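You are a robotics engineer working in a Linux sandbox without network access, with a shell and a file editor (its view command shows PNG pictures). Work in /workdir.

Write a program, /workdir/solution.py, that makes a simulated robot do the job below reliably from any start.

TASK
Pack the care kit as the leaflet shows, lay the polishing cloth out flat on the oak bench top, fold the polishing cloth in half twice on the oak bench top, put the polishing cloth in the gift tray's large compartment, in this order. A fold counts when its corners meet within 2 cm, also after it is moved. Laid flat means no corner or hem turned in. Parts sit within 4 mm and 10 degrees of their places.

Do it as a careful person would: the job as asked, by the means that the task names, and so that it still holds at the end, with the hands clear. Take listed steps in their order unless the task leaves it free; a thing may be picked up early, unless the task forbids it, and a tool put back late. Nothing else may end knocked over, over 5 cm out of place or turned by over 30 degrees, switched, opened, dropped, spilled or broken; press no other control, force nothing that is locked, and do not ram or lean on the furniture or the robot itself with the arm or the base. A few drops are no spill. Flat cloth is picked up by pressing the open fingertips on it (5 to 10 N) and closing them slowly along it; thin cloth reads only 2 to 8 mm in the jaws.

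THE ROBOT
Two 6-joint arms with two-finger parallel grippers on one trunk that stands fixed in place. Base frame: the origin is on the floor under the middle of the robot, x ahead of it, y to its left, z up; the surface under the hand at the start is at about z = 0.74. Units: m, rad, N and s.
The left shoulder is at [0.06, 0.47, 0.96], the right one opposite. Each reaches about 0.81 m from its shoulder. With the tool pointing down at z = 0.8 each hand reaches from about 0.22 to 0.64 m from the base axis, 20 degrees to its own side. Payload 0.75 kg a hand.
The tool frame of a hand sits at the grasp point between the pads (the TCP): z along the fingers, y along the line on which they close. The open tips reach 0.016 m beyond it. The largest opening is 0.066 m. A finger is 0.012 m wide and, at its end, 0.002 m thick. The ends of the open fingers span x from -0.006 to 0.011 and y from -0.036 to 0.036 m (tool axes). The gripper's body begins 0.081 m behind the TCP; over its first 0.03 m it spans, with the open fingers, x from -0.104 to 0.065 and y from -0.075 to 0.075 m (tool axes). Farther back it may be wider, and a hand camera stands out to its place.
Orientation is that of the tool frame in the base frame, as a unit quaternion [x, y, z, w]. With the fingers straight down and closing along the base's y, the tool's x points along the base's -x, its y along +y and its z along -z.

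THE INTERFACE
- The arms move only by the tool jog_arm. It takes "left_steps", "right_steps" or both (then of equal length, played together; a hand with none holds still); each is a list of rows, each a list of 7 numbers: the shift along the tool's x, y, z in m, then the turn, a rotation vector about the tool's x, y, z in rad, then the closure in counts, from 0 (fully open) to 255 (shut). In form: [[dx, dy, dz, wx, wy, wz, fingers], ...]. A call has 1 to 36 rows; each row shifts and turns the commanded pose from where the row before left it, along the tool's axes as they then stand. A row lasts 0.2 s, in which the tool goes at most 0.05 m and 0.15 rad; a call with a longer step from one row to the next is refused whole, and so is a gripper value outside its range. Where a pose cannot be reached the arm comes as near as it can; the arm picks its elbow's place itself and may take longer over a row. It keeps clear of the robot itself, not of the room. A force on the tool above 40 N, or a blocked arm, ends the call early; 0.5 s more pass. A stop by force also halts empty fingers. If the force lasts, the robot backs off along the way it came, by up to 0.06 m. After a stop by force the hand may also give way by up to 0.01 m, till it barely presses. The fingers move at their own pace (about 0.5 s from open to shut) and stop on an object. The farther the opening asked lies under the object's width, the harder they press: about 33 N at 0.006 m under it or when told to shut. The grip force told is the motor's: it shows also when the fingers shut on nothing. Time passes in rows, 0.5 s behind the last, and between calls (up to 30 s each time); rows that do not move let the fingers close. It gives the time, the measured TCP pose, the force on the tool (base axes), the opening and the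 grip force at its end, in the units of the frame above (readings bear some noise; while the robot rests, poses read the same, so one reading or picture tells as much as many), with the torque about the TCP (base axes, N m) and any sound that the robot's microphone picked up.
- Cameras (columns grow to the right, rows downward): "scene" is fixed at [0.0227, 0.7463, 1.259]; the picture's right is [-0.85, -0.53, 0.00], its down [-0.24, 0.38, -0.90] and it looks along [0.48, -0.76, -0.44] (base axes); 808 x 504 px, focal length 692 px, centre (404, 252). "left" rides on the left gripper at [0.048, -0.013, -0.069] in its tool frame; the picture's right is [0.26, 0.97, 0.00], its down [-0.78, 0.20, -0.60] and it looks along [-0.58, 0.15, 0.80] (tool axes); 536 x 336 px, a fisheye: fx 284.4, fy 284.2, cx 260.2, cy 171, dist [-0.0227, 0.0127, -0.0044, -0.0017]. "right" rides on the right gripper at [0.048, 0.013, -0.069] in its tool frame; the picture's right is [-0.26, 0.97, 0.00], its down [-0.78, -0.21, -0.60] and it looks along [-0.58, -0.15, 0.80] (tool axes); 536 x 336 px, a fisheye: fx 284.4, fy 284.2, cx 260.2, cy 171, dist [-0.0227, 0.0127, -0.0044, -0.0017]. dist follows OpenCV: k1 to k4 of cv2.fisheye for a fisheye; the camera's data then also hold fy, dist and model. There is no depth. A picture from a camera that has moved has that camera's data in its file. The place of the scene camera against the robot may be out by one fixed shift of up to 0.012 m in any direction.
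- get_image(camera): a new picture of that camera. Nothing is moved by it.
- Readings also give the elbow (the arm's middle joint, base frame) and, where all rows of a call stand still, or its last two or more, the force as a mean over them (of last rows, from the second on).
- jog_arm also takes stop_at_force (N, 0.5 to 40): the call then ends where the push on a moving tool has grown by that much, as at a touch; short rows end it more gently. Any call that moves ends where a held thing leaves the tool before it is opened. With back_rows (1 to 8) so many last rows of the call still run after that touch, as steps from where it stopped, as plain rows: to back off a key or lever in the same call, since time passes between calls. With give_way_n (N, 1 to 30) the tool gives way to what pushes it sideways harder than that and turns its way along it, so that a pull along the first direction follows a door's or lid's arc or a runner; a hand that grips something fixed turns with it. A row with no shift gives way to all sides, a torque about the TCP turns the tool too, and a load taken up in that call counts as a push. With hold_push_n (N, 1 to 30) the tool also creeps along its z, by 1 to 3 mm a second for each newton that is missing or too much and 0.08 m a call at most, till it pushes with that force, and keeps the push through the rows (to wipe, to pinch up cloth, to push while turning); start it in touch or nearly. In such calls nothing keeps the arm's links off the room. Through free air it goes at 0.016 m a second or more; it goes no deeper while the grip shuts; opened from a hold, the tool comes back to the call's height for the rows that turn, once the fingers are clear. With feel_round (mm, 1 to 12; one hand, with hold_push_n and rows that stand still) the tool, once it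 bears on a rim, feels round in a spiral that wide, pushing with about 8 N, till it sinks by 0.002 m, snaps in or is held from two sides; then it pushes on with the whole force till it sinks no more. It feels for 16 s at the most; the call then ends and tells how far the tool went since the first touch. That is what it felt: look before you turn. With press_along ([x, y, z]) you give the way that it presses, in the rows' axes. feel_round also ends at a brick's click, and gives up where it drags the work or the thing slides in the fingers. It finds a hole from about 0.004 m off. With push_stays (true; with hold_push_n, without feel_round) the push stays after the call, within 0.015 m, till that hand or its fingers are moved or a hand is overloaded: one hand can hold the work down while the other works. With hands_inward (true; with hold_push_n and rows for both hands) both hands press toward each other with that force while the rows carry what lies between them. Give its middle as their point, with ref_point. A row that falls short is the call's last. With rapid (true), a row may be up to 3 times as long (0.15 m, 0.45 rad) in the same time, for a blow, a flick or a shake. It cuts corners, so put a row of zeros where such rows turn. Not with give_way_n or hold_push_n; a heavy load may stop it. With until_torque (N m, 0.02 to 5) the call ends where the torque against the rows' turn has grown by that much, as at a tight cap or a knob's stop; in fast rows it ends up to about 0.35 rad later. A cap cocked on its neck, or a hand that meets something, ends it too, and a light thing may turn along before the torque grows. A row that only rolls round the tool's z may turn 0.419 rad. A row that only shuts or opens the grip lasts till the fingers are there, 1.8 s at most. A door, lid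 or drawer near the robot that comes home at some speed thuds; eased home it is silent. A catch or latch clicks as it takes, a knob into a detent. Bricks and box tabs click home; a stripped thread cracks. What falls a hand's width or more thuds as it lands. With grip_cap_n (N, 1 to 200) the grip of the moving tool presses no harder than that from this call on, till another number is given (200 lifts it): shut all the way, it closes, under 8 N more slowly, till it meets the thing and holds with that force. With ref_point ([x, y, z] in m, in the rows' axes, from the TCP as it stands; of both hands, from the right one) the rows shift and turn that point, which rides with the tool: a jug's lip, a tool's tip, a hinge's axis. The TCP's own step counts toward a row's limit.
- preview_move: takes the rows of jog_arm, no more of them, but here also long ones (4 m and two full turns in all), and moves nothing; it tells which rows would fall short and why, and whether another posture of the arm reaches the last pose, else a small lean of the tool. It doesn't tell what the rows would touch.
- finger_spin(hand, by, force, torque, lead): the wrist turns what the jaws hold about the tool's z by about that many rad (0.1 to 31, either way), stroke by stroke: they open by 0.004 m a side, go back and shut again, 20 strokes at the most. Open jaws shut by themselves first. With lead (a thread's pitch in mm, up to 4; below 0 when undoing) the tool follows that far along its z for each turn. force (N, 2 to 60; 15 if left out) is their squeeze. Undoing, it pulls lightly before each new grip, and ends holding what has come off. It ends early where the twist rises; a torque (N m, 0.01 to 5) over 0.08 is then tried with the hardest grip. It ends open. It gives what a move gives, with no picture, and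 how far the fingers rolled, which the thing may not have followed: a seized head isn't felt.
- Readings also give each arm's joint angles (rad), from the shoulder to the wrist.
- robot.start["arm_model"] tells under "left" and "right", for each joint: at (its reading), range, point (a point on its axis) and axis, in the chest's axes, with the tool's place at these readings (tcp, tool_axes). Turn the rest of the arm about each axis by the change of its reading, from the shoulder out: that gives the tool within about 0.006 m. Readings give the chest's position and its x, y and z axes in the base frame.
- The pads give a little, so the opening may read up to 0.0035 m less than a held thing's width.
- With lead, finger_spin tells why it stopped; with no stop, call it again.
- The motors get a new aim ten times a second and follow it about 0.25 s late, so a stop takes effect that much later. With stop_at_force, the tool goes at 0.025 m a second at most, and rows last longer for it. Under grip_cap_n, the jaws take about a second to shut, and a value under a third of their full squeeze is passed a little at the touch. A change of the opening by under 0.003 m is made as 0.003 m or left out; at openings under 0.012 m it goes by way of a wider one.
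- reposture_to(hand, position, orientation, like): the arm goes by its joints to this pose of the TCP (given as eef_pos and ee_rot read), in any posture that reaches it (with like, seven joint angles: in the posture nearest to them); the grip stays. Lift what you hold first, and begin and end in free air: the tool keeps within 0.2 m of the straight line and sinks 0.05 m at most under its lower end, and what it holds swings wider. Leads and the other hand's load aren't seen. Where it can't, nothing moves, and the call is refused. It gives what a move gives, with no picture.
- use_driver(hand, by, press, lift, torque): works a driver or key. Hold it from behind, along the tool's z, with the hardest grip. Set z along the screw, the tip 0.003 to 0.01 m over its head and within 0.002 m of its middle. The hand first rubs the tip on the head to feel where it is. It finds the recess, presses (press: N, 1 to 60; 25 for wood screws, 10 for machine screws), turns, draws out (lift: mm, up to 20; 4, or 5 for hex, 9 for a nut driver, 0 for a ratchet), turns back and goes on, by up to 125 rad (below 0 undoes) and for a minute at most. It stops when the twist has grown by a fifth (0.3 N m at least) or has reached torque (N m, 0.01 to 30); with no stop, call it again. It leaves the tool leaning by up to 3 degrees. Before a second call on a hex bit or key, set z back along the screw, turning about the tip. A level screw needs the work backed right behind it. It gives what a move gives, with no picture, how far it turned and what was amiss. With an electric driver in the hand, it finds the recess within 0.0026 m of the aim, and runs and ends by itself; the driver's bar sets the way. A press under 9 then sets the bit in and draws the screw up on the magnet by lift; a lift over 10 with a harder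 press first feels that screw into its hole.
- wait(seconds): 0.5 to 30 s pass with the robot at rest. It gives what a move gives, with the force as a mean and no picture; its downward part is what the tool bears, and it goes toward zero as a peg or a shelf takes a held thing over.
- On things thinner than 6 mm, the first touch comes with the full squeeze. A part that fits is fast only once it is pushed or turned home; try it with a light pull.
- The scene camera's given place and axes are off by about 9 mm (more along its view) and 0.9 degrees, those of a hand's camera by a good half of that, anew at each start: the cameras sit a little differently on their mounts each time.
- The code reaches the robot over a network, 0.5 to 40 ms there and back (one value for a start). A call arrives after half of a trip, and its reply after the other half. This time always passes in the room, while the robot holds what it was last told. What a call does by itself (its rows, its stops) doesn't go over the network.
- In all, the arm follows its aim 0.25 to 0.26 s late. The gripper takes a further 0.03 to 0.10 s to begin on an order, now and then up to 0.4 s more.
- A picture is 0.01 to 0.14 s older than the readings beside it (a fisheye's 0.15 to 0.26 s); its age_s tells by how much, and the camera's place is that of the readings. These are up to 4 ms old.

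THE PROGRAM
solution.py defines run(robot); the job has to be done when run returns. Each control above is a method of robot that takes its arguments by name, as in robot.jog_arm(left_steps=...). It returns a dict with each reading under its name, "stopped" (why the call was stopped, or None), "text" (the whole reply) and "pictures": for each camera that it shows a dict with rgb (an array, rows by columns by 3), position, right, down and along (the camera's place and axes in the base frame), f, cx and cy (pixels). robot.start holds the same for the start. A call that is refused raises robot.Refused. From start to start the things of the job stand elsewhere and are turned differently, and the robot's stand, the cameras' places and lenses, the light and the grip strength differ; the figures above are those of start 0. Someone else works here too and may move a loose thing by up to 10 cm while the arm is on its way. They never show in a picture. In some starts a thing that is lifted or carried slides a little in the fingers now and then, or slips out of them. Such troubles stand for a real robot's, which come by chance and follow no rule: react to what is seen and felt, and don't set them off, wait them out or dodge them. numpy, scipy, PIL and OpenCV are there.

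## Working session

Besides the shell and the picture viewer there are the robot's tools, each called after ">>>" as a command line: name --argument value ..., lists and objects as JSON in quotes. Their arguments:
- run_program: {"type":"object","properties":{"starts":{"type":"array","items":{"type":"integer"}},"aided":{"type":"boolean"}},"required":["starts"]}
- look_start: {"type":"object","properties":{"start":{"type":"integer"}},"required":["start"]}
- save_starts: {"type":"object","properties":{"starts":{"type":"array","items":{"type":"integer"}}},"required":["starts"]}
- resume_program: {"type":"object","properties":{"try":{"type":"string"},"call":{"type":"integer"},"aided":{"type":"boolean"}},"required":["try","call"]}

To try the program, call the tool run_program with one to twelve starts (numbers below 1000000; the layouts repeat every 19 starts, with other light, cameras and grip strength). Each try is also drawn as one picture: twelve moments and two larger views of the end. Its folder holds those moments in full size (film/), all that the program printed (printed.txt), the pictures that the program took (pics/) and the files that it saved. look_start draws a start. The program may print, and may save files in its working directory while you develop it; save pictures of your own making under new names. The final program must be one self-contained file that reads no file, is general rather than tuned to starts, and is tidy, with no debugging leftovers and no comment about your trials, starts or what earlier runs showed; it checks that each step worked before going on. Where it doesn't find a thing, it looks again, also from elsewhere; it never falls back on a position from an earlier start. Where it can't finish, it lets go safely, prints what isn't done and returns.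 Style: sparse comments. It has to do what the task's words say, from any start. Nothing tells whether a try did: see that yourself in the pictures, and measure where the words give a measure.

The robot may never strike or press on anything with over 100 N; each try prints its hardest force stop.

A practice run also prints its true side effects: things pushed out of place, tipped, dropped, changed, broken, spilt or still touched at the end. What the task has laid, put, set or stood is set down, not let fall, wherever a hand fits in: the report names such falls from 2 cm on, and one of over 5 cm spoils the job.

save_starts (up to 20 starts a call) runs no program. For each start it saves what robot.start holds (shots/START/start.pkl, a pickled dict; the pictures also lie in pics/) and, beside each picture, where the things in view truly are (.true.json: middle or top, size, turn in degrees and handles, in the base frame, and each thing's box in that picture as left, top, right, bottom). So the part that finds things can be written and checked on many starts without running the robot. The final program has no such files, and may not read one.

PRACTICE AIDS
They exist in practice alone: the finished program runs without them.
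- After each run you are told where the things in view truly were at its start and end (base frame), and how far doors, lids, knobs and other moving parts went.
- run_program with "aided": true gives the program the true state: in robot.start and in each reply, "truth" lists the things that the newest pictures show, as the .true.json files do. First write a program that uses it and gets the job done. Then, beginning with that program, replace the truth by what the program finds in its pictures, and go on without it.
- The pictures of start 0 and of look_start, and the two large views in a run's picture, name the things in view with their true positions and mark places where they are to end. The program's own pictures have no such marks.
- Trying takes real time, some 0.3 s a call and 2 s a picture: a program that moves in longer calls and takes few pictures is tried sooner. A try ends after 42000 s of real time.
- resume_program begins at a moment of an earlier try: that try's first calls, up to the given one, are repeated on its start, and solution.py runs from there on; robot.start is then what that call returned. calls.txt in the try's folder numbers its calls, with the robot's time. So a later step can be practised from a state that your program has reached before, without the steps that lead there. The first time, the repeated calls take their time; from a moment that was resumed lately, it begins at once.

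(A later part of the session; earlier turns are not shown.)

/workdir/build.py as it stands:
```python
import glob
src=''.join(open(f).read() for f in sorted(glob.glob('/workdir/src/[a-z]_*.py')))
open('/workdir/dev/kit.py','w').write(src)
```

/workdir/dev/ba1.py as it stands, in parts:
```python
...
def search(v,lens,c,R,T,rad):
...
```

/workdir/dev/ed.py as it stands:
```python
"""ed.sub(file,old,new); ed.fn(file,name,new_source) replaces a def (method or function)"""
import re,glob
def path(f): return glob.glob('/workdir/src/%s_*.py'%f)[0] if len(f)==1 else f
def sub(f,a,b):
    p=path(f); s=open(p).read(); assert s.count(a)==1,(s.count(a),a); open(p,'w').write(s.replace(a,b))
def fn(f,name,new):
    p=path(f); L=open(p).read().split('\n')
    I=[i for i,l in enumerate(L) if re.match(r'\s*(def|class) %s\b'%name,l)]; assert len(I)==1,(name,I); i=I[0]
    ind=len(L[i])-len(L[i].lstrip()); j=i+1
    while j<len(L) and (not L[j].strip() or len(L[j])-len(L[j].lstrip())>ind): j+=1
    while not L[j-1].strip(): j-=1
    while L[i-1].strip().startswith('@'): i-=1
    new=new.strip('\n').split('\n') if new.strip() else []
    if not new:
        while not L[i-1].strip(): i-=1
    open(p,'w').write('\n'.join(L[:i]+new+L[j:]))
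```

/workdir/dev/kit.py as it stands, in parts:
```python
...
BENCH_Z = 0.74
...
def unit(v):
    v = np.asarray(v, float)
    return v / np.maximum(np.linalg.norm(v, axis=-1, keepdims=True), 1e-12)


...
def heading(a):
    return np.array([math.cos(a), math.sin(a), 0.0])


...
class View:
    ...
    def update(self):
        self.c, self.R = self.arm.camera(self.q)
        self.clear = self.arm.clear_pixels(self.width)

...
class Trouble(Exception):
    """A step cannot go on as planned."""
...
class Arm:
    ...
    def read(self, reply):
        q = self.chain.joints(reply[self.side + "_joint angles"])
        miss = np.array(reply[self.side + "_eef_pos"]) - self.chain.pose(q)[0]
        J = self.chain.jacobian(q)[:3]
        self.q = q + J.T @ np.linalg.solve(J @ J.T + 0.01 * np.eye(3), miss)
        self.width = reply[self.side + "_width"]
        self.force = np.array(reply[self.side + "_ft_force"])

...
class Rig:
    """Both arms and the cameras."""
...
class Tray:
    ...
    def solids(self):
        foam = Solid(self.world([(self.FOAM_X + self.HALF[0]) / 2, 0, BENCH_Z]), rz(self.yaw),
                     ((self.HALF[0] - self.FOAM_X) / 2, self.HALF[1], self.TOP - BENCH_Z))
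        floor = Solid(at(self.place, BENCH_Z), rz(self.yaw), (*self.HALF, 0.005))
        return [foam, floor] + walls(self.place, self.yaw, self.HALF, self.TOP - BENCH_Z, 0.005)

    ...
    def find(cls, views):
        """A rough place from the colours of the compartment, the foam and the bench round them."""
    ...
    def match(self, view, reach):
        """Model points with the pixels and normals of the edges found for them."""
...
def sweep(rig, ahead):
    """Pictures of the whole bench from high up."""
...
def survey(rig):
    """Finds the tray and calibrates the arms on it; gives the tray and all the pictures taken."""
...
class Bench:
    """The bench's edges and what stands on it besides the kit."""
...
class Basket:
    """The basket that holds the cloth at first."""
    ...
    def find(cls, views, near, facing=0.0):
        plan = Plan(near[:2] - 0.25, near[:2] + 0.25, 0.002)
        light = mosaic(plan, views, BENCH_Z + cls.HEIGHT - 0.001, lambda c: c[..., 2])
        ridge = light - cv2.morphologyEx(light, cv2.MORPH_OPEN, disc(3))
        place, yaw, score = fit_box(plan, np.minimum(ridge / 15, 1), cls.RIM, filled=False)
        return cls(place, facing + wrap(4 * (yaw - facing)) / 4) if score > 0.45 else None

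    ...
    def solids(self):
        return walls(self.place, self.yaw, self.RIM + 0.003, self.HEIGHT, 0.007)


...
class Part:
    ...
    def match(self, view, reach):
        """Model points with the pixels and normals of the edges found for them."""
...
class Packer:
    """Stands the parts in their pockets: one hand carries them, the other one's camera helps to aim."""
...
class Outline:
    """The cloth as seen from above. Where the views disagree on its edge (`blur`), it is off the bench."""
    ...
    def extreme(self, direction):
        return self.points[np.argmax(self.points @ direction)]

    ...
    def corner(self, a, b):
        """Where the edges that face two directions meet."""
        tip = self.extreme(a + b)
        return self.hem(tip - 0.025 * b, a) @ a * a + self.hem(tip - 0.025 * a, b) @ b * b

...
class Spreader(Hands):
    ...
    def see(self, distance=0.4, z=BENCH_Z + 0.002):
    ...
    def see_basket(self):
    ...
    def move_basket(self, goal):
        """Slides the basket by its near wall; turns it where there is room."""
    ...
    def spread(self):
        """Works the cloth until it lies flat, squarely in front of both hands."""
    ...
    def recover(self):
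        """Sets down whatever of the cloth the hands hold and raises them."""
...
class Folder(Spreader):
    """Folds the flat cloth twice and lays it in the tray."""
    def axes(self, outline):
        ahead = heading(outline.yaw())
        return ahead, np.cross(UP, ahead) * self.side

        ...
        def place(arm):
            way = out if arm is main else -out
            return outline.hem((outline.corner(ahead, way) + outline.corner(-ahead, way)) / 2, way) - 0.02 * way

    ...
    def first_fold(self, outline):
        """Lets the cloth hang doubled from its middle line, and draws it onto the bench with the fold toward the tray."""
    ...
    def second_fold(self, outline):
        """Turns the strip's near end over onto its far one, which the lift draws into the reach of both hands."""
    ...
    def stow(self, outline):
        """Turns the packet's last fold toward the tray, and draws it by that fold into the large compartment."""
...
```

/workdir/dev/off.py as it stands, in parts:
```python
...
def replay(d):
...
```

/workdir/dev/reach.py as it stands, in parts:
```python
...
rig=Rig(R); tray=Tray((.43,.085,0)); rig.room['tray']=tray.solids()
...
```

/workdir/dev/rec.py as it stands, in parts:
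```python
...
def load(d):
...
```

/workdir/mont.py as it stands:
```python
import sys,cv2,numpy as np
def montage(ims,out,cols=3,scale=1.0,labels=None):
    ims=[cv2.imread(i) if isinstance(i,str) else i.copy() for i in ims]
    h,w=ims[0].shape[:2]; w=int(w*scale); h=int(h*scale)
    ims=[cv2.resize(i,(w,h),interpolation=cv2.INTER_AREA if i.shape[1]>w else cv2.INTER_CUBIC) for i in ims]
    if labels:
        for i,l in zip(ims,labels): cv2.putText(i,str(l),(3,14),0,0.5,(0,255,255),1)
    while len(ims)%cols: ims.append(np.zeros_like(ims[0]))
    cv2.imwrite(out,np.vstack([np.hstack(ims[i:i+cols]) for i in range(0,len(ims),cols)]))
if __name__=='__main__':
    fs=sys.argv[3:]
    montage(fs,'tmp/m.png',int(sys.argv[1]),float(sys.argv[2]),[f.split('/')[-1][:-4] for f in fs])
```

```bash
cd /workdir; cat src/i_packer.py
```

```text
class Packer:
    """Stands the parts in their pockets: one hand carries them, the other one's camera helps to aim."""
    BACK = 0.05

    def __init__(self, rig, tray, bench, arm):
        self.rig, self.tray, self.bench, self.arm, self.watcher = rig, tray, bench, arm, rig.other(arm)
        self.parts, self.done, self.held, self.source = {}, set(), None, None

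    def note(self, name, part):
        self.parts[name], self.rig.room[name] = part, [part.solid()] if part else []
        self.tray.contents = [part.solid() for part in self.parts.values() if part]
        self.done.discard(name)

    def screens(self, name):
        return [solid for other in ("tray", *SHAPES) if other != name for solid in self.rig.room.get(other, [])]

    def sightings(self, name, views):
        return Part.sightings(name, views, self.rig.room.get("leaflet", []))

    def review(self, views):
        """Looks in new views for the parts that are missing or no longer where they were."""
        for name in SHAPES:
            if self.parts.get(name):
                part = self.parts[name].fitted(views, (6, 3), (0.003,) * 3 + (0.03,) * 3)
                share, count = part.support(views, self.screens(name))
                if share > 0.25 or count < 100 * len(views) ** 0.5:
                    continue
            found = (Part.find(name, views, near, self.screens(name)) for near in self.sightings(name, views))
            self.note(name, next(filter(None, found), None))

    def likely_places(self, name):
        for _ in range(2):
            if self.parts.get(name):
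                yield self.parts[name].centre
        for ahead in (0.32, 0.38):
            for arm in self.rig.arms:
                self.rig.park(arm)
            views = sweep(self.rig, ahead)
            views += inspect(self.rig, self.arm, at(self.tray.place + (0, 0.17 * self.arm.outward, 0), BENCH_Z), 0.35,
                             ((-1.4, 0.6), (ahead, 0.5)))
            self.find_tray(views)
            self.review(views)
            yield from self.sightings(name, views)

    def locate(self, name):
        """Finds a part anew in close pictures, if need be after a look over the whole bench."""
        for attempt, near in enumerate(self.likely_places(name)):
            ahead = bearing(near - self.arm.chain.shoulder) + 0.4 * math.sin(2 * attempt)
            views = inspect(self.rig, self.arm, near, 0.22, ((ahead + 1.2, 0.6), (ahead, 0.15), (ahead - 1.0, 0.65)))
            self.note(name, Part.find(name, views, near, self.screens(name), self.parts.get(name)))
            found = self.parts[name]
            self.review(views)
            if found:
                return found
        raise Trouble(f"the {name} is nowhere to be seen")

    def find_tray(self, views):
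        for distance in (0.0, 0.3, 0.42):
            if distance:
                views = inspect(self.rig, self.watcher, at(self.tray.place, Tray.TOP), distance, ((1.2, 0.5), (0.3, 0.4)))
            if views and self.tray.follow(views):
                self.rig.room["tray"] = self.tray.solids()
                return
        raise Trouble("the gift tray is nowhere to be seen")

    def seats(self, name):
        """The poses in which a part sits in its pocket."""
        shape = SHAPES[name]
        turns = [rz(k * math.pi / 12) for k in range(24)] if shape.radius else [np.eye(3), rx(math.pi), ry(math.pi), rz(math.pi)]
        return [Part(name, self.tray.pocket(name) + shape.half[2] * UP, rz(self.tray.yaw) @ R) for R in turns]

    def nearest_seat(self, part):
        seat = max(self.seats(part.name), key=lambda s: np.trace(s.R.T @ part.R))
        return Part(part.name, seat.centre, swing(part.R[:, 2], UP) @ part.R) if part.shape.radius else seat

    def packed(self, part):
        seat = self.nearest_seat(part)
        return norm((part.centre - seat.centre) * (1, 1, 0.8)) < 0.005 and norm(rotvec(seat.R.T @ part.R)) < 0.12

    def rests(self, part, upright):
        """Poses on a free part of the bench, in which a part can be set down to be taken better."""
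        shape, shoulder = part.shape, self.arm.chain.shoulder
        places = [at(shoulder + reach * heading(a), BENCH_Z + 0.004) for reach in (0.38, 0.42) for a in np.arange(-0.6, 0.4, 0.1)]
        place = min(places, key=lambda p: norm(p - part.centre) - 10 * min(0.11, self.rig.gap(p[None], ("bench", part.name))))
        turns = [np.eye(3), rx(math.pi)][:1 if shape.radius else 2] if upright else [ry(-math.pi / 2) @ rz(a) for a in (0, math.pi)]
        return [Part(part.name, at(place, BENCH_Z + (shape.half[2] if upright else shape.radius or shape.half[0])),
                     rz(bearing(place - shoulder) + yaw) @ R) for R in turns for yaw in (np.arange(-3, 3, 0.3) if upright else (-0.8, 0, 0.8))]

    def strain(self, name, poses, opening, ample):
        """A cost for how awkward and tight some poses of the hand are; infinite if one cannot be taken."""
        joints = [self.arm.solve(*pose, 0.012) for pose in poses]
        if any(q is None or q[4] < 0.2 or abs(q[3]) > 1.5 or np.abs(q - joints[0]).max() > 1 for q in joints):
            return math.inf
        room = min(self.rig.hand_gap(pose, opening, (name,), ("bench", "board")) for pose in poses)
        floor = self.rig.gap(poses[0][0] + finger_points(round(opening, 3)) @ poses[0][1].T, (name,))
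        if room < 0.003 or floor < 0.001:
            return math.inf
        stretch = norm(self.arm.chain.links(joints[0])[0][3] - self.arm.chain.shoulder) / self.arm.chain.span
        return 200 * max(0.0, ample - room) + 0.1 * abs(joints[0][5]) + max(0.0, 0.6 - joints[0][4]) + 10 * max(0.0, stretch - 0.93)

    def grasps(self, part):
        """For each slant of the fingers against the part's axis, the best pose and opening to take it with."""
        shape, level = part.shape, bearing(part.R[2])
        frames = [[rz(level + k * math.pi / 12) for k in range(24)]] if shape.radius else [
            [rx(flip) @ rz(k * math.pi / 2)] for flip in (0, math.pi) for k in range(4)]
        top = shape.profile[shape.profile[:, 0] > shape.radius - 0.0003, 2].max() if shape.radius else shape.half[2]
        floor = part.surface()[:, 2].min() + 0.0025
        for group, slant in itertools.product(frames, np.arange(-2.7, 2.71, 0.15)):
            holds = sorted((20 * abs(below - 0.007 - 0.01 * abs(slant)) + 60 * (0.011 - depth) + 60 * (0.018 - play), below, depth, play)
                           for below in (0.008, 0.015, 0.022, 0.03) for depth in (0.011, 0.007, 0.004) for play in (0.018, 0.011))
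            options = [(math.inf,)]
            for frame in group:
                R = part.R @ frame @ downward(0, slant)
                if R[2, 2] > -0.45 or abs(R[2, 1]) > 0.33 or not shape.radius and abs(slant) > 1.6:
                    continue
                width = 2 * (shape.radius or abs(frame[:, 1] @ shape.half))
                for cost, below, depth, play in holds:
                    cost += abs(R[2, 1]) + 0.6 * abs(slant - 0.25)
                    p = part.centre + (top - below) * part.R @ frame[:, 2] - R @ (TIPS - depth * UP)
                    opening = min(OPEN, width + play)
                    if cost < options[-1][0] and p[2] + (finger_points(round(opening, 3)) @ R[2]).min() > floor:
                        cost += self.strain(part.name, [(p - s * self.BACK * R[:, 2], R) for s in (0, 0.4, 1)], opening, 0.011)
                        if cost < options[-1][0]:
                            held = Part(part.name, part.centre, part.R @ frame if shape.radius else part.R)
                            options.append((cost, (p, R), opening, held.seen_from((p, R))))
            yield from options[1:][-1:]

    def placing(self, held, opening, goals):
        """The cost of the easiest of the goals for a part in the hand, and that goal."""
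        def cost(goal):
            p, R = held.carrier(goal)
            return self.strain(held.name, [(p, R), (p + 0.04 * UP, R), (p - self.BACK * R[:, 2], R)], opening, 0.007)
        return min(((cost(goal), goal) for goal in goals), key=lambda option: option[0])

    def destinations(self, part):
        return self.seats(part.name), self.rests(part, True), self.rests(part, False)

    def plan(self, part):
        """The best grasp, and whether it leads straight to the pocket (0) or to a rest on the bench (1, 2)."""
        grasps = sorted(self.grasps(part), key=lambda grasp: grasp[0])
        for kind, goals in enumerate(self.destinations(part)):
            least, best = math.inf, None
            for cost, pose, opening, held in grasps:
                total = cost + self.placing(held, opening - 0.006, goals)[0] if cost < least else math.inf
                if total < least:
                    least, best = total, (pose, opening, held)
            if best:
                return best, kind
        raise Trouble(f"there is no room to take the {part.name}")

    def take(self, part, pose, opening, held):
        rig, arm, (p, R) = self.rig, self.arm, pose
        rig.go(arm, arm.solve(p - self.BACK * R[:, 2], R), opening, still=1)
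        view = rig.look(arm)
        seen = part.fitted([view], (12, 6, 3), (0.004, 0.004, 0, 0, 0, 0))
        if seen.support([view])[0] < 0.12 or norm(seen.centre - part.centre) > 0.008:
            raise Trouble(f"the {part.name} has moved")
        p = p + (seen.centre - part.centre) @ R[:, 1] * R[:, 1]
        rig.move({arm: [(p - 0.028 * R[:, 2], R)]}, 0.06, trust=1)
        rig.move({arm: [(p - 0.012 * R[:, 2], R)]}, 0.04)
        rig.move({arm: [(p, R)]}, 0.04, trust=0)
        held = held.carried_by((p, R)).seen_from(arm.pose())
        rig.grip([arm], max(0.0, opening - 0.026), 5)
        rig.grip([arm], 0.0)
        if not opening - 0.026 < arm.width < opening - 0.005:
            rig.grip([arm], opening, 3)
            raise Trouble(f"the fingers have missed the {part.name}")
        self.note(part.name, None)
        self.held, self.source, arm.load = held, held.carried_by(arm.pose()), held.surface()
        rig.move({arm: [(p + 0.03 * UP, R)]}, 0.06)

    def watch(self):
        """Measures with both hands' cameras how the part sits in the hand; tells whether the tray is there."""
        pocket = self.tray.pocket(self.held.name)
        views = self.tray.follow([self.rig.look(arm) for arm in self.rig.arms])
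        if not views or norm(self.tray.pocket(self.held.name) - pocket) > 0.012:
            return False
        part = self.held.carried_by(self.arm.pose()).fitted(views, (14, 10, 5, 3))
        if part.support(views)[0] < 0.35:
            part = Part.find(part.name, views, part.centre, known=part) or part
        if part.support(views)[0] > 0.15:
            self.held = part.seen_from(self.arm.pose())
        self.rig.room["tray"] = self.tray.solids()
        return True

    def bring(self, attempt):
        """Holds the part over its pocket, with the other hand's camera beside it."""
        rig, arm = self.rig, self.arm
        cost, seat = self.placing(self.held, arm.width + 0.012, self.seats(self.held.name))
        p, R = self.held.carrier(seat)
        if cost < math.inf:
            rig.go(arm, arm.solve(p + 0.04 * UP, R), speed=0.15)
        elif norm(self.offset()[:2]) > 0.01:
            raise Trouble(f"the {seat.name}'s pocket is out of reach")
        posts = self.posts(at(seat.centre, Tray.TOP + 0.02))
        for q in posts[attempt % 4:] + posts:
            with contextlib.suppress(Trouble):
                return rig.go(self.watcher, q, OPEN, alone=False, still=1)

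    def posts(self, target):
        """Joint angles from which the watcher has a free view of a target, the best first."""
        (p, R), side, options = self.arm.pose(), self.arm.outward, []
        things = np.vstack([p + HAND_BODY @ R.T] + [part.surface() for part in self.parts.values() if part]) - target
        own = self.arm.camera(self.arm.q)[0] - target
        for distance, aside, slant in itertools.product((0.21, 0.28), (-0.1, 0.2, 0.5, 0.8, 1.1), (0.6, 0.8)):
            q = viewpoint(self.rig, self.watcher, target, distance, aside * side, slant, aside * side, (-0.33, -0.12 * side, 0.94))
            if q is not None:
                sight = unit(self.watcher.camera(q)[0] - target)
                clear = np.linalg.norm(np.cross(things[things @ sight > 0], sight), axis=1).min(initial=0.035)
                options.append((2 * distance + abs(angle(sight, UP) - 0.75) - 30 * clear - math.sin(angle(sight, own)), q))
        return [q for _, q in sorted(options, key=lambda option: option[0])]

    def foot(self):
        """The lower end of the held part, in tool axes."""
        axis = self.held.R[:, 2]
        return self.held.centre - axis * self.held.shape.half[2] * np.sign(self.arm.pose()[1][2] @ axis)

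    def offset(self):
        """Where the held part's lower end is, from the middle of its pocket's mouth."""
        p, R = self.arm.pose()
        return p + R @ self.foot() - at(self.tray.pocket(self.held.name), Tray.TOP)

    def aimed(self, offset):
        """The tool's pose that holds the part upright at such an offset."""
        p, R = self.held.carrier(self.nearest_seat(self.held.carried_by(self.arm.pose())))
        return p + offset + (Tray.TOP - Tray.FLOOR) * UP, R

    def enters(self, aside):
        """Lines the part up a little aside of its pocket's middle and tries whether it goes in."""
        for _ in range(3):
            self.rig.home_in(self.arm, self.aimed(aside + 0.005 * UP), self.foot())
            self.watch()
            miss = norm((self.offset() - aside)[:2])
            if not 0.0015 < miss < 0.01:
                break
        if miss < 0.003:
            self.lower(-0.005, 0.02)
        if self.offset()[2] < -0.001:
            self.lower(-0.009, 0.02)
            self.watch()
        return self.offset()[2] < -0.004 and norm(self.offset()[:2]) < 0.006

    def lower(self, height, speed):
        """Moves the part straight up or down to a height over its pocket's mouth."""
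        p, R = self.arm.aim()
        self.rig.move({self.arm: [(at(p, Tray.TOP + height - R[2] @ self.foot()), R)]}, speed, trust=0, still=1)

    def insert(self):
        for attempt in range(7):
            self.bring(attempt)
            if not self.watch():
                self.find_tray([])
            elif self.enters(0.001 * (attempt > 1) * heading(2.5 * attempt)):
                self.lower(Tray.FLOOR - Tray.TOP, 0.03)
                return self.release()
            self.lower(0.018, 0.05)
        raise Trouble(f"the {self.held.name} does not go into its pocket")

    def set_down(self):
        arm, held = self.arm, self.held
        for goals in (*self.destinations(held.carried_by(arm.pose()))[1:], [self.source]):
            cost, goal = self.placing(held, arm.width + 0.012, goals)
            if cost < math.inf:
                p, R = held.carrier(goal)
                self.rig.go(arm, arm.solve(p + 0.03 * UP, R), speed=0.15, trust=1)
                self.rig.move({arm: [(p - 0.002 * UP, R)]}, 0.03, trust=0)
                return self.release()
        raise Trouble(f"the {held.name} cannot be set down")

    def release(self):
        rig, arm = self.rig, self.arm
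        if self.held and arm.width > 0.01:
            self.note(self.held.name, self.held.carried_by(arm.pose()))
        if arm.opening < max(0.001, arm.width - 0.003):
            rig.grip([arm], min(OPEN, arm.width + 0.012), 3)
        self.held, arm.load, (p, R) = None, np.zeros((0, 3)), arm.aim()
        rig.move({arm: [(p - self.BACK * R[:, 2], R)]}, 0.06, still=1)

    def confirm(self, name):
        """Checks with both cameras that a part that was just let go sits in its pocket."""
        views = [self.rig.look(arm) for arm in self.rig.arms]
        views = self.tray.follow(views) or views
        self.note(name, self.parts[name].fitted(views))
        if self.packed(self.parts[name]) and self.parts[name].support(views, self.screens(name))[0] > 0.3:
            self.done.add(name)

    def free_hand(self):
        """After a mishap, sets down what the hand still holds and backs it away."""
        if self.held and self.arm.width > 0.01:
            self.set_down()
        elif self.held or self.rig.arm_gap(self.arm, self.arm.q) < 0.01:
            self.release()

    def advance(self, name):
        """Takes a part one step toward its pocket."""
        with contextlib.suppress(Trouble):
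            self.rig.park(self.watcher)
        self.free_hand()
        part = self.locate(name)
        if self.packed(part):
            return self.done.add(name)
        grasp, detour = self.plan(part)
        self.take(part, *grasp)
        if detour:
            return self.set_down()
        self.insert()
        self.confirm(name)

    def pack(self, views):
        self.review(views)
        for _, name, _ in itertools.product(range(4), SHAPES, range(3)):
            if name not in self.done:
                with contextlib.suppress(Trouble):
                    self.advance(name)
        if len(self.done) < len(SHAPES):
            raise Trouble("not in its pocket: " + ", ".join(name for name in SHAPES if name not in self.done))
```

```bash
cd /workdir; grep -l "bench%d" dev/*.py; grep -h "Basket.find" dev/*.py | head; head -20 src/a_geom.py; grep -n "def \|^class " src/a_geom.py src/b_view.py src/e_tray.py src/h_parts.py | cut -d: -f3- | tr '\n' ';' | sed 's/  */ /g'
```

```text
dev/m5.py
dev/p2.py
dev/stub.py
dev/tracer.py
        basket = Basket.find(self.views(near, 0.4, ((1.0, 0.45), (-0.5, 0.2))), near, facing)
                basket = basket or Basket.find(views, self.spot(ahead, aside), facing)
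    b=Bench(V[:22],tray); B=Basket.find(V[:22],Outline(V[:12],.76).centre)
    L,arms,V,tray,T=get(k); b=Bench(V[:22],tray); B=Basket.find(V[:22],Outline(V[:12],.76).centre)
"""Pack the care kit, then spread the polishing cloth, fold it twice and put it in the tray."""
import contextlib
import copy
import functools
import itertools
import math

import cv2
import numpy as np
from scipy import ndimage
from scipy.optimize import least_squares
from scipy.spatial.transform import Rotation

UP = np.array([0.0, 0.0, 1.0])
BENCH_Z = 0.74
OPEN = 0.066
TIP = 0.016


def unit(v):
def unit(v):;def norm(v):;def wrap(a):;def rot(v):;def rotvec(R):;def rx(a):;def ry(a):;def rz(a):;def heading(a):;def bearing(v):;def at(xy, z):;def angle(a, b):;def swing(a, b):;def downward(yaw, lean=0.0, toward=None):;def blend(R0, R1, share):;class Solid:; def __init__(self, centre, R, half, radius=0.0):; def gaps(self, points):;def walls(centre, yaw, half, height, thickness):;class Chain:; def __init__(self, model, chest):; def joints(self, reading):; def links(self, q):; def pose(self, q):; def jacobian(self, q):; def solve(self, p, R, slack=0.0):;class Lens:; def __init__(self, picture):; def stretch(self, theta):; def pixels(self, points):; def rays(self, pixels):;def sample(image, uv, mode=cv2.INTER_LINEAR):;def is_wood(c):;def is_tray(c):;def finger_section(width, side, depth):;def finger_edges(width):;class View:; def __init__(self, picture, lens, arm=None):; def gains(self, before):; def update(self):; def pixels(self, points, pose=None):; def rays(self, uv):; def on_plane(self, uv, z):; def sees(self, points, screens=()):; def normals(self, points, along, outward, pose=None):; def find_edges(self, uv, n, reach, level, accept, clear=None):;def fit_motion(views, matches, about, spread, scale):;class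 Plan:; def __init__(self, low, high, cell):; def lay(self, view, z):; def cells(self, points):; def places(self, cells):; def fill(self, polygon):;def disc(radius):;def morph(mask, operation, radius):;def largest(mask):;def rectangle(centre, yaw, half):;class Tray:; def __init__(self, place):; def sides(half, step):; def yaw(self):; def world(self, points, place=None):; def local(self, points):; def pocket(self, name):; def footprint(self, margin=0.0):; def solids(self):; def find(cls, views):; def tolerance(self, view):; def match(self, view, reach):; def motion(self, views, reach, spread):; def follow(self, views):; def guesses():; def registered(self, view):; def support(self, view):; def misses(self, view, match, place=None, pose=None):;def robust_fit(residuals, count, scale=0.6, rounds=30):; def weighted(x):;def match_fingers(arm, views):; def misses(errors, match=(points[good], uv[good], n[good])):;def calibrate(tray, views, fingers, reaches):; def unpack(x):; def residuals(x):;class Shape:; def __init__(self, hue, samples, half, profile=np.zeros((1, 3))):; def turned(cls, hue, profile):; def box(cls, hue, half):; def has_hue(self, c):; def hides(self, points, eye):; def attitudes(self):;class Part:; def __init__(self, name, centre, R):; def moved(self, motion):; def seen_from(self, pose):; def carried_by(self, pose):; def carrier(self, goal):; def solid(self):; def surface(self):; def edges(self, view):; def match(self, view, reach):; def accept(a, b, rise):; def fitted(self, views, reaches=(10, 5, 3), spread=(0.01,) * 3 + (0.3,) * 3):; def support(self, views, screens=()):; def sightings(name, views, decoys):; def patches(view):; def find(cls, name, views, near, screens=(), known=None):; def placed(R):;
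```

```bash
cd /workdir; sed -n '/def follow/,/^def /p' src/e_tray.py | head -50; cat dev/sum.sh; cat dev/sees.py; cat dev/ev.py; cat dev/rec.py; du -sh runs; df -h /workdir | tail -1
```

```text
    def follow(self, views):
        """Keeps the tray's place up to date; gives the views fitted to it, or None if they do not show it."""
        def guesses():
            yield before, (8, 5, 3)
            yield before, (20, 12, 8, 8, 5, 3)
            yield (Tray.find(views) or self).place, (20, 12, 8, 8, 5, 3)
        before = self.place
        best = 8, before, None
        for self.place, reaches in guesses():
            for reach in reaches:
                self.place = self.place + self.motion(views, reach, (0.01, 0.01, 0, 0, 0, 0.03))[[0, 1, 5]]
            fitted = [self.registered(copy.copy(view)) for view in views]
            support = sum(self.support(a) for a, b in zip(fitted, views) if norm(a.c - b.c) < 0.007) / len(views) ** 0.5
            best = max(best, (support, self.place, fitted), key=lambda option: option[0])
            if support > 20:
                break
        _, self.place, fitted = best
        return fitted

    def registered(self, view):
        for reach in (self.tolerance(view), 6, 4, 3):
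            motion = self.motion([view], reach, (0.002,) * 3 + (0.004,) * 3)
            back, middle = rot(-motion[3:]), at(self.place, self.TOP)
            view.c, view.R = middle + back @ (view.c - middle - motion[:3]), back @ view.R
        return view

    def support(self, view):
        """How many edge points bear the tray's place out, in the direction in which they are fewest."""
        _, uv, n = match = self.match(view, 3)
        runs = unit(view.on_plane(uv + n[:, ::-1] * (1, -1), self.TOP) - view.on_plane(uv, self.TOP))
        runs = runs[np.abs(self.misses(view, match)) < 1.2, :2]
        return np.linalg.eigvalsh(runs.T @ runs)[0]

    def misses(self, view, match, place=None, pose=None):
        points, uv, n = match
        return ((view.pixels(self.world(points, place), pose) - uv) * n).sum(1)


def robust_fit(residuals, count, scale=0.6, rounds=30):
for d in /workdir/runs/$1; do echo -n "${d##*start}: "; grep -E " (draw_out|trail|lay|turn|tow|spread|recover|smooth)@| (F1|F2|IN|TROUBLE|EXC|near|CHECK) " $d/log.txt | sed 's/, /,/g' | awk '/RAISED/{sub(/@.*/,"",$3); printf "!%s ",$3; next} /spread@/{printf "FLAT%s(%s,t%s) ",substr($NF,2),$1,$2; next} /@/{sub(/@.*/,"",$3); printf "%s%s ",($3=="turn"?"u":$3=="tow"?"w":$3),substr($NF,3); next} {$2=""; printf "{%s} ",substr($0,1,75)}'; echo; done
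"""sees.py cols run:first:count ... : plan views of the cloth at each see"""
from off import *
import re,tracer
ims=[];lab=[]; cols=int(sys.argv[1]); W=1500
for spec in sys.argv[2:]:
  pat,a,n=spec.split(':'); a=list(map(int,a.split(','))); n=int(n)
  for d in sorted(glob.glob('/workdir/runs/'+pat.replace('_','_start'))):
    L,arms,V=replay(d)
    ctx=tracer.U(open(sorted(glob.glob(d+'/state*.pkl'),key=len)[-1],'rb')).load(); off=ctx[1]; f=ctx[0]['f']
    for x in f.rig.arms: arms[x.side].errors=x.errors
    plan=Plan(f.spot(-.04,.42)[:2],f.spot(.4,-.02)[:2],.44*cols/W)
    M=[m for m in (re.match(r'\s*(\d+)\s+\d+\s+see@(\d+)',l) for l in open(d+'/log.txt')) if m]
    for m in [m for x in a for m in [m for m in M if int(m.group(2))>=x][:n]]:
            vs=[v for v in V if int(m.group(2))<v.n<=int(m.group(1))]; im=np.zeros(plan.shape+(3,))
            if not vs: continue
            for v in vs+[vs[min(1,len(vs)-1)]]:
                v.update(); c,s=plan.lay(v,.742); im[s]=c[s]
            im=(255*(im.clip(0,230)/230)**.8)[...,::-1].astype(np.uint8).copy()
            for t in v.truth or []:
                if t['name']=='polishing cloth':
                    for i,p in enumerate(t['own_corners']): cv2.circle(im,tuple(plan.cells(v.on_plane(v.pixels(p+off),.742)).astype(int).tolist()),3,[(0,0,255),(0,255,0),(255,255,0),(0,255,255)][i],1)
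            for x,y,s in re.findall(r'\((\d+),(-?\d+) a\S+ s(\S+)\)',m.string):
                if float(s)>.3: cv2.drawMarker(im,tuple(plan.cells(np.array([int(x),int(y)])/1000).astype(int).tolist()),(0,0,0),cv2.MARKER_CROSS,5)
            ims.append(np.ascontiguousarray(im.transpose(1,0,2)[::-1,::-1])); lab.append(d.split('start')[1]+':'+m.group(2))
montage(ims,'/workdir/tmp/m.png',cols,1,lab)
"""ev.py cols scale RUN starts(a,b) 'pattern:offs[:which]' ... : pictures relative to the last picture before a log line"""
from off import *
import re
ims=[];lab=[]
for k in sys.argv[4].split(','):
    d='/workdir/runs/%s_start%s'%(sys.argv[3],k); P=[(n,r['pictures']) for n,name,kw,r,tag in load(d) if name=='get_image']
    for spec in sys.argv[5:]:
        pat,offs,*w=spec.split(':'); N=[int(l.split()[0]) for l in open(d+'/log.txt') if re.search(pat,l)]
        if not N: continue
        i=max(i for i,(n,_) in enumerate(P) if n<=N[int(w[0]) if w else -1])
        for o in map(int,offs.split(',')):
            n,ps=P[min(i+o,len(P)-1)]
            for c,p in ps.items():
                im=p['rgb'][...,::-1]; im=cv2.resize(im[60:250,430:733],(536,336)) if c=='scene' else im
                ims.append((255*(im/255)**.75).astype(np.uint8)); lab.append('%s:%d'%(k,n))
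montage(ims,'/workdir/tmp/m.png',int(sys.argv[1]),float(sys.argv[2]),lab)
import glob,pickle,time,cv2,numpy as np
class Rec:
    """dev proxy: logs every call"""
    def __init__(s,robot):
        s.r=robot; s.start=robot.start; s.Refused=robot.Refused; s.n=0; s.clock=0; s.tag=''
        s.f=open('log.pkl','wb'); s.dump('start',{},robot.start); s.truth=robot.start.get('truth'); s.t0=time.time()
    def dump(s,name,kw,r):
        r=dict(r); r['pictures']={c:{**p,'rgb':cv2.imencode('.png',np.asarray(p['rgb']),[cv2.IMWRITE_PNG_COMPRESSION,1])[1]} for c,p in r.get('pictures',{}).items()}
        if s.f.tell()>35e6: s.f=open('log_%05d.pkl'%s.n,'wb')
        pickle.dump((s.n,name,kw,r,s.tag),s.f); s.f.flush()
    def __getattr__(s,name):
        fn=getattr(s.r,name)
        def call(**kw):
            s.n+=1
            r=fn(**kw)
            if r.get('truth'): s.truth=r['truth']
            if 'clock' in r: s.clock=r['clock']; s.last=r
            s.dump(name,kw,r); return r
        return call
def load(d):
    out=[]
    for p in [d+'/log.pkl']+sorted(glob.glob(d+'/log_*.pkl')):
      with open(p,'rb') as f:
        while True:
            try: x=pickle.load(f)
            except Exception: break
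            for p in x[3]['pictures'].values(): p['rgb']=cv2.imdecode(p['rgb'],1)
            out.append(x)
    return out
3.2G	runs
/dev/vda        252G  4.9G   77G   6% /
```

```bash
cd /workdir; cat dev/off.py; cat > dev/v1.py <<'E'
"""v1.py RUN : silhouette measures against truth at F1/F2/IN"""
from off import *
import re,tracer
for d in sorted(glob.glob('/workdir/runs/%s_*'%sys.argv[1]),key=lambda d:int(d.split('start')[-1])):
    lines=open(d+'/log.txt').read().split('\n')
    if not any(' F1 ' in l or ' F2 ' in l for l in lines): continue
    L,arms,V=replay(d)
    ctx=tracer.U(open(sorted(glob.glob(d+'/state*.pkl'),key=len)[-1],'rb')).load(); off=ctx[1]; f=ctx[0]['f']
    for x in f.rig.arms: arms[x.side].errors=x.errors
    for i,l in enumerate(lines):
        t=re.search(r' (F1|F2|IN) (.*)',l)
        if not t: continue
        m=re.match(r'\s*(\d+)\s+\d+\s+see@(\d+)',lines[i-1])
        vs=[v for v in V if int(m.group(2))<v.n<=int(m.group(1))]
        for v in vs: v.update()
        o=Outline(vs,.748 if t.group(1)=='IN' else .742); a,b=f.axes(o)
        c={(i,j):o.corner(i*a,j*b) for i in(-1,1) for j in(-1,1)}
        print(d.split('start')[-1],t.group(1),'len',[round((c[1,j]-c[-1,j])@a*1000) for j in(-1,1)],'wid',[round((c[i,1]-c[i,-1])@b*1000) for i in(-1,1)],'share %.3f'%o.share,'cut',[round(1000*(c[i,j]-o.extreme(i*a+j*b))@unit(i*a+j*b)) for i,j in c],t.group(2).replace(' ',''))
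E
cd dev; python3 ../build.py; python3 v1.py 100 | sort -k2,2 -s
```

```text
import re,sys,pickle,time,glob,json; sys.path[:0]=['/workdir/dev','/workdir']
from kit import *
from rec import load
from mont import montage
np.set_printoptions(precision=4,suppress=True,linewidth=200)
def replay(d):
    L=load(d); st=L[0][3]
    if 'arm_model' not in st or len(st['pictures'])<3: st=pickle.load(open('/workdir/shots/%d/start.pkl'%int(re.search(r'start(\d+)',d).group(1)),'rb'))
    arms={s:Arm(st,s) for s in('left','right')}; V=[]
    for n,name,kw,r,tag in L:
        if 'left_eef_pos' in r:
            for a in arms.values(): a.read(r)
        if name=='get_image' and kw['camera']!='scene':
            a=arms[kw['camera']]; v=View(r['pictures'][a.side],a.lens,a); v.n=n; v.truth=r.get('truth'); v.tag=tag; V.append(v)
    return L,arms,V
def bgr(v): return v.rgb[...,::-1].clip(0,255).astype(np.uint8).copy()
0 F1 len [276, 274] wid [138, 131] share 0.478 cut [2, -1, -2, -1] [[5,-2,-8],[-1,2,-12]]
2 F1 len [276, 274] wid [140, 141] share 0.493 cut [-5, 4, -2, 2] [[0,2,-3],[0,11,-6]]
3 F1 len [283, 281] wid [142, 140] share 0.513 cut [-4, 2, 3, 6] [[5,6,-2],[5,9,-2]]
4 F1 len [282, 279] wid [141, 143] share 0.510 cut [1, 2, -1, 4] [[11,5,-9],[4,0,-3]]
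9 F1 len [279, 274] wid [146, 141] share 0.506 cut [-2, 4, -1, 1] [[6,2,-6],[3,9,-2]]
10 F1 len [279, 288] wid [146, 138] share 0.506 cut [1, 10, -1, 3] [[18,1,-6],[14,-28,-14]]
11 F1 len [279, 275] wid [143, 140] share 0.501 cut [2, 4, -2, 1] [[8,2,-3],[0,3,-1]]
14 F1 len [277, 277] wid [138, 138] share 0.493 cut [1, 2, -3, 3] [[6,0,-7],[-7,-2,-13]]
15 F1 len [279, 275] wid [137, 139] share 0.491 cut [1, 4, -2, 0] [[9,3,-4],[-2,-2,-10]]
16 F1 len [279, 272] wid [138, 141] share 0.490 cut [-1, 2, 0, 1] [[5,-1,-4],[-5,2,-9]]
0 F2 len [127, 145] wid [145, 148] share 0.251 cut [6, 3, 13, 4] [[21,5,0],[-4,4,2],[9,-4,13]]2525
3 F2 len [136, 142] wid [146, 145] share 0.261 cut [5, -2, 8, 4] [[-7,-8,1],[-7,-7,3],[-21,-6,7]]2223
4 F2 len [143, 141] wid [143, 147] share 0.265 cut [7, 1, 8, 5] [[0,-9,1],[-9,-5,2],[-13,-11,9]]1719
9 F2 len [133, 147] wid [143, 143] share 0.255 cut [9, 6, 4, 3] [[9,1,2],[-7,-1,3],[-4,4,7]]1616
10 F2 len [136, 139] wid [147, 158] share 0.269 cut [0, 3, 14, 3] [[-44,138,2],[-19,5,6],[-17,9,14]]145145
11 F2 len [131, 139] wid [143, 141] share 0.241 cut [8, 4, 3, 6] [[-6,3,3],[10,10,19],[8,7,23]]1725
14 F2 len [128, 140] wid [148, 142] share 0.246 cut [8, 4, 5, 3] [[-4,-5,1],[-8,-3,2],[-7,-4,10]]913
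15 F2 len [132, 143] wid [145, 142] share 0.249 cut [8, 4, 3, 4] [[6,4,2],[-8,1,2],[-2,0,14]]1415
16 F2 len [139, 143] wid [147, 146] share 0.260 cut [9, 5, 4, 6] [[4,0,0],[-4,3,3],[-3,1,15]]917
0 IN len [152, 150] wid [156, 167] share 0.315 cut [6, 7, 5, -4] [[-6,-22,0],[3,6,1],[-14,-10,10]]2929
3 IN len [154, 153] wid [150, 138] share 0.280 cut [4, 6, -3, -4] [[-9,6,1],[-9,7,3],[-13,20,5]]2424
4 IN len [147, 159] wid [148, 138] share 0.277 cut [5, 10, 4, 2] [[-11,-8,0],[-6,4,2],[-21,14,7]]2526
9 IN len [165, 151] wid [143, 151] share 0.306 cut [3, 3, 3, -4] [[0,5,2],[7,-5,4],[2,7,7]]1313
10 IN len [160, 168] wid [141, 140] share 0.289 cut [10, 3, 3, 11] [[4,20,3],[135,55,5],[-5,23,16]]146146
11 IN len [145, 142] wid [150, 133] share 0.255 cut [8, 1, 0, 3] [[3,5,2],[7,-16,3],[7,-15,6]]2121
14 IN len [150, 149] wid [143, 137] share 0.270 cut [4, 4, 6, -6] [[2,4,1],[3,2,2],[-3,11,11]]1116
15 IN len [143, 146] wid [143, 143] share 0.264 cut [-4, 7, 4, 8] [[0,-4,1],[-1,8,2],[-9,8,9]]1517
16 IN len [151, 149] wid [144, 141] share 0.268 cut [4, 4, 8, 11] [[-3,1,2],[4,5,2],[-1,8,14]]816
```

```bash
cd /workdir; cat > src/n_job.py <<'E'


class Job:
    """The steps of the task, in their order."""

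    def __init__(self, rig):
        self.rig = rig
        self.tray, self.views = survey(rig)
        bench = Bench(self.views, self.tray)
        rig.room.update(bench.solids)
        self.basket = self.find_basket()
        rig.room["basket"] = self.basket.solids()
        self.folder = Folder(rig, self.tray, bench, self.basket, 1 if self.basket.place[1] > self.tray.place[1] else -1)
        self.packer = Packer(rig, self.tray, bench, self.folder.helper)

    def find_basket(self):
        views = self.views
        for ahead in (0.38, 0.32, 0.35):
            cloth = Outline(views[-12:], BENCH_Z + 0.02)
            basket = Basket.find(views, cloth.centre) if cloth.share >= 0.04 else None
            if basket:
                return basket
            views = sweep(self.rig, ahead)
        raise Trouble("the basket with the cloth was not found")

    def pack(self):
        self.packer.pack(self.views)

    def fold(self):
        folder = self.folder
        folder.last_seen = folder.see_basket().place
        for remaining in range(3, -1, -1):
            try:
                folder.first_fold(folder.spread())
                folder.second_fold(folder.see(0.25))
                return folder.stow(folder.see(0.2))
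            except Trouble:
                if not remaining:
                    raise
                folder.recover()

    def tidy(self):
        self.folder.move_basket(self.basket)

    def clear_hands(self):
        for action in (self.packer.free_hand, self.folder.recover, *(functools.partial(self.rig.park, arm) for arm in self.rig.arms)):
            with contextlib.suppress(Exception):
                action()


def run(robot):
    try:
        job = Job(Rig(robot))
    except Exception as error:
        print("Nothing is done:", error)
        return
    for name, step in (("packing the care kit", job.pack), ("folding and stowing the cloth", job.fold),
                       ("putting the basket back", job.tidy)):
        try:
            step()
        except Exception as error:
            print(f"Not done: {name} ({error})")
        job.clear_hands()
E
cd dev; python3 - <<'E'
import ed
ed.sub('m',"outline.corner(-ahead, out) - 0.025 * out","outline.corner(-ahead, out) - 0.031 * out")
ed.sub('m',"before.corner(ahead, out) - 0.015 * out","before.corner(ahead, out) - 0.024 * out")
E
python3 ../build.py; cp kit.py ../solution.py; python3 -c "import kit"
```

```text
(no output)
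```

>>> run_program --starts '[9,14]'

```text
start 9: the program ran to its end; ended at 9267 s after 4603 calls; force stops 0; side effects: none; picture: runs/101_start9/film.png
truly, at the start (base frame, m): silver dip jar middle [0.3, 0.265, 0.772], turned 167.0 degrees; gem wash bottle middle [0.578, 0.233, 0.786], turned 119.0 degrees; rouge stick middle [0.497, 0.294, 0.78], turned 12.0 degrees; polish stick middle [0.57, 0.353, 0.75], turned 1.0 degrees; buffing block middle [0.378, 0.333, 0.751], turned -90.0 degrees; polishing cloth middle [0.506, -0.325, 0.759], its own corners [[0.587, -0.226, 0.781], [0.408, -0.253, 0.745], [0.416, -0.413, 0.745], [0.595, -0.376, 0.747]], 40% lying open; oak bench top top [0.645, 0.085, 0.74], turned -90.0 degrees; gift tray's large compartment top [0.395, 0.085, 0.745], turned -90.0 degrees; gift tray middle [0.43, 0.085, 0.753], turned -90.0 degrees; care goods board middle [0.44, 0.265, 0.744], turned -90.0 degrees; small basket middle [0.502, -0.324, 0.77], turned -87.0 degrees; care kit leaflet middle [0.78, 0.054, 0.873], turned -105.0 degrees
truly, at the end (base frame, m): silver dip jar middle [0.52, 0.127, 0.769], turned -125.0 degrees; gem wash bottle middle [0.518, 0.078, 0.783], turned 92.0 degrees; rouge stick middle [0.519, 0.173, 0.777], turned -10.0 degrees; polish stick middle [0.521, -0.004, 0.777], turned -60.0 degrees; buffing block middle [0.519, 0.034, 0.768], turned -91.0 degrees; polishing cloth middle [0.387, -0.195, 0.749], its own corners [[0.281, -0.054, 0.741], [0.541, -0.105, 0.741], [0.413, -0.23, 0.763], [0.291, -0.315, 0.741]], 66% lying open; oak bench top top [0.645, 0.085, 0.74], turned -90.0 degrees; gift tray's large compartment top [0.396, 0.085, 0.745], turned -90.0 degrees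; small basket middle [0.501, -0.327, 0.77], turned -87.0 degrees; care goods board middle [0.44, 0.265, 0.744], turned -90.0 degrees
Not done: folding and stowing the cloth (the cloth does not lie flat)

start 14: the program ran to its end; ended at 915 s after 526 calls; force stops 0; side effects: none; picture: runs/101_start14/film.png
truly, at the start (base frame, m): silver dip jar middle [0.396, 0.267, 0.772], turned -87.0 degrees; gem wash bottle middle [0.567, 0.206, 0.755], turned 38.0 degrees; rouge stick middle [0.412, 0.22, 0.772], turned -92.0 degrees; polish stick middle [0.295, 0.251, 0.78], turned 23.0 degrees; buffing block middle [0.489, 0.278, 0.771], turned -87.0 degrees; polishing cloth middle [0.67, -0.454, 0.759], its own corners [[0.745, -0.351, 0.781], [0.568, -0.389, 0.745], [0.587, -0.548, 0.745], [0.763, -0.5, 0.747]], 39% lying open; oak bench top top [0.595, 0.085, 0.74], turned -90.0 degrees; gift tray's large compartment top [0.346, 0.085, 0.745], turned -90.0 degrees; care goods board middle [0.393, 0.267, 0.744], turned -87.0 degrees; gift tray middle [0.38, 0.085, 0.753], turned -90.0 degrees; care kit leaflet middle [0.716, 0.157, 0.873], turned -87.0 degrees
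truly, at the end (base frame, m): silver dip jar middle [0.469, 0.129, 0.769], turned -48.0 degrees; gem wash bottle middle [0.469, 0.078, 0.783], turned 171.0 degrees; rouge stick middle [0.468, 0.175, 0.777], turned -85.0 degrees; polish stick middle [0.468, -0.003, 0.777], turned 97.0 degrees; buffing block middle [0.469, 0.035, 0.768], turned -90.0 degrees; polishing cloth middle [0.349, 0.085, 0.751], its own corners [[0.287, 0.014, 0.746], [0.302, 0.023, 0.774], [0.294, 0.006, 0.751], [0.287, 0.026, 0.747]], 27% lying open; oak bench top top [0.595, 0.085, 0.74], turned -90.0 degrees; gift tray's large compartment top [0.345, 0.086, 0.745], turned -90.0 degrees; care goods board middle [0.392, 0.269, 0.744], turned -87.0 degrees; gift tray middle [0.38, 0.086, 0.753], turned -90.0 degrees; small basket middle [0.666, -0.455, 0.77], turned -84.0 degrees
```

```bash
cd /workdir; ls runs/101_start9 | head; ls runs/101_start9/pics | wc -l
```

```text
calls.txt
film
film.png
pics
printed.txt
solution.py
2448
```

View /workdir/runs/101_start14/film.png

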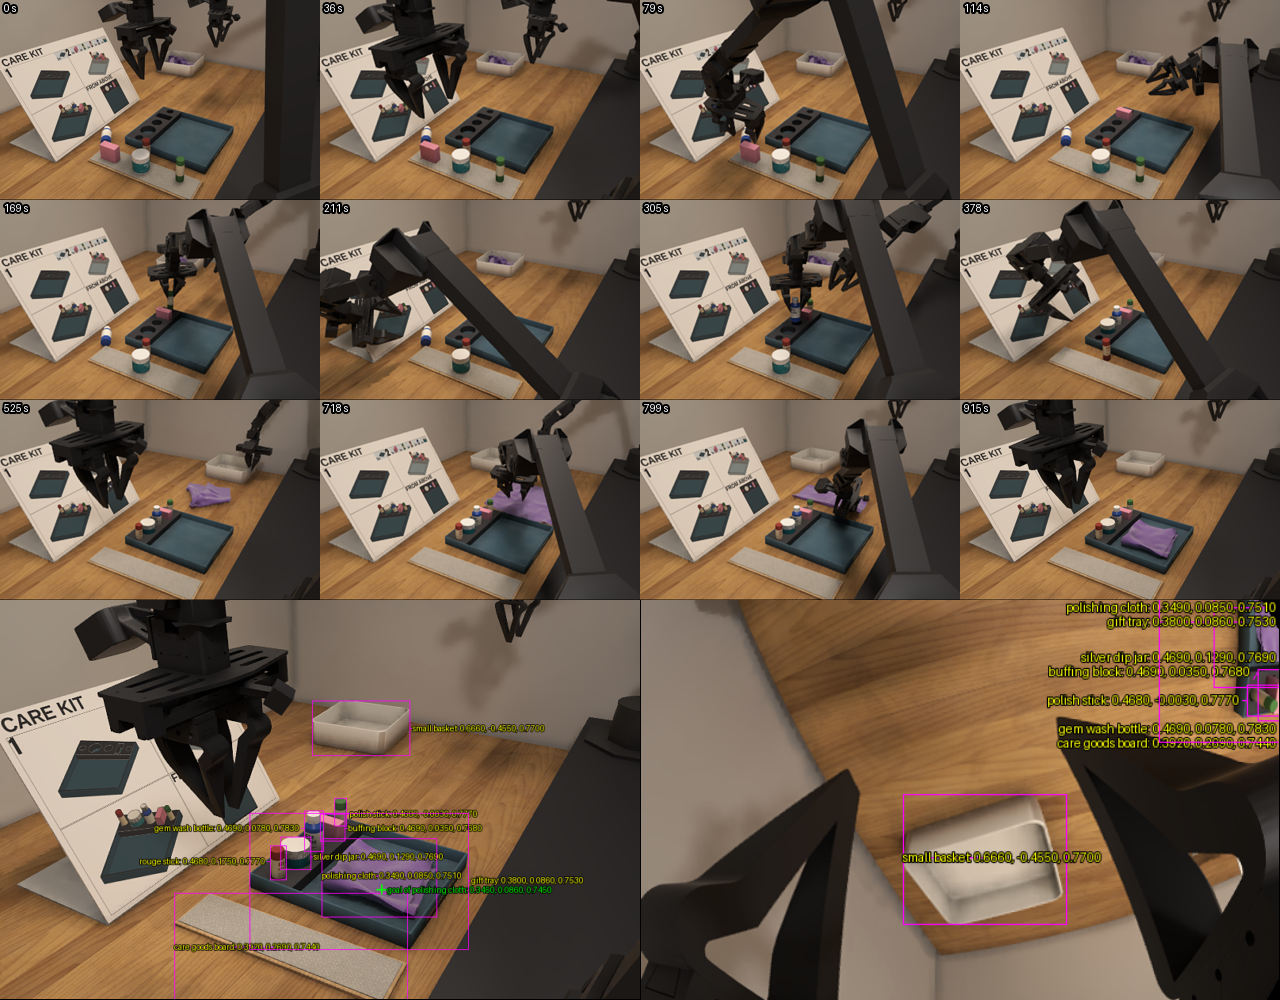

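```bash
cd /workdir/dev; python3 - <<'E'
import ed
ed.sub('d',"        self.robot = robot\n","        self.robot, self.clock = robot, robot.start[\"clock\"]\n")
ed.sub('d',"            for arm in self.arms:\n                arm.read(reply)\n","            self.clock = reply[\"clock\"]\n            for arm in self.arms:\n                arm.read(reply)\n")
ed.sub('l',"    AHEAD = heading(0)\n","    AHEAD, PATIENCE = heading(0), 1200\n")
ed.sub('l',"        self.tail = -self.AHEAD\n\n    def spot","        self.tail, self.deadline = -self.AHEAD, None\n\n    def spot")
ed.sub('l',"        for _ in range(40):\n","        self.deadline = self.deadline or self.rig.clock + self.PATIENCE\n        while self.rig.clock < self.deadline:\n")
E
cd ..; ls runs/101_start9/pics | head -5; head -3 runs/101_start9/calls.txt; cat mont.py; awk '$2>380 && $2<1500 && /get_image/' runs/101_start9/calls.txt | wc -l; awk '/get_image/{n++; if($2>380 && !a){print n,$0; a=1}}' runs/101_start9/calls.txt
```

```text
000_left.json
000_left.png
000_right.json
000_right.png
000_scene.json
1 2.0 s jog_arm
2 2.1 s get_image
3 2.1 s get_image
import sys,cv2,numpy as np
def montage(ims,out,cols=3,scale=1.0,labels=None):
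    ims=[cv2.imread(i) if isinstance(i,str) else i.copy() for i in ims]
    h,w=ims[0].shape[:2]; w=int(w*scale); h=int(h*scale)
    ims=[cv2.resize(i,(w,h),interpolation=cv2.INTER_AREA if i.shape[1]>w else cv2.INTER_CUBIC) for i in ims]
    if labels:
        for i,l in zip(ims,labels): cv2.putText(i,str(l),(3,14),0,0.5,(0,255,255),1)
    while len(ims)%cols: ims.append(np.zeros_like(ims[0]))
    cv2.imwrite(out,np.vstack([np.hstack(ims[i:i+cols]) for i in range(0,len(ims),cols)]))
if __name__=='__main__':
    fs=sys.argv[3:]
    montage(fs,'tmp/m.png',int(sys.argv[1]),float(sys.argv[2]),[f.split('/')[-1][:-4] for f in fs])
139
97 253 396.5 s get_image
```

```bash
cd /workdir; ls runs/101_start9/pics/*right.png | sort -V > tmp/l.txt; wc -l tmp/l.txt; awk -F'[/_]' '$5>=97' tmp/l.txt | awk 'NR%3==0' | head -42 > tmp/l2.txt; python3 mont.py 7 0.4 $(cat tmp/l2.txt)
```

```text
1105 tmp/l.txt
```

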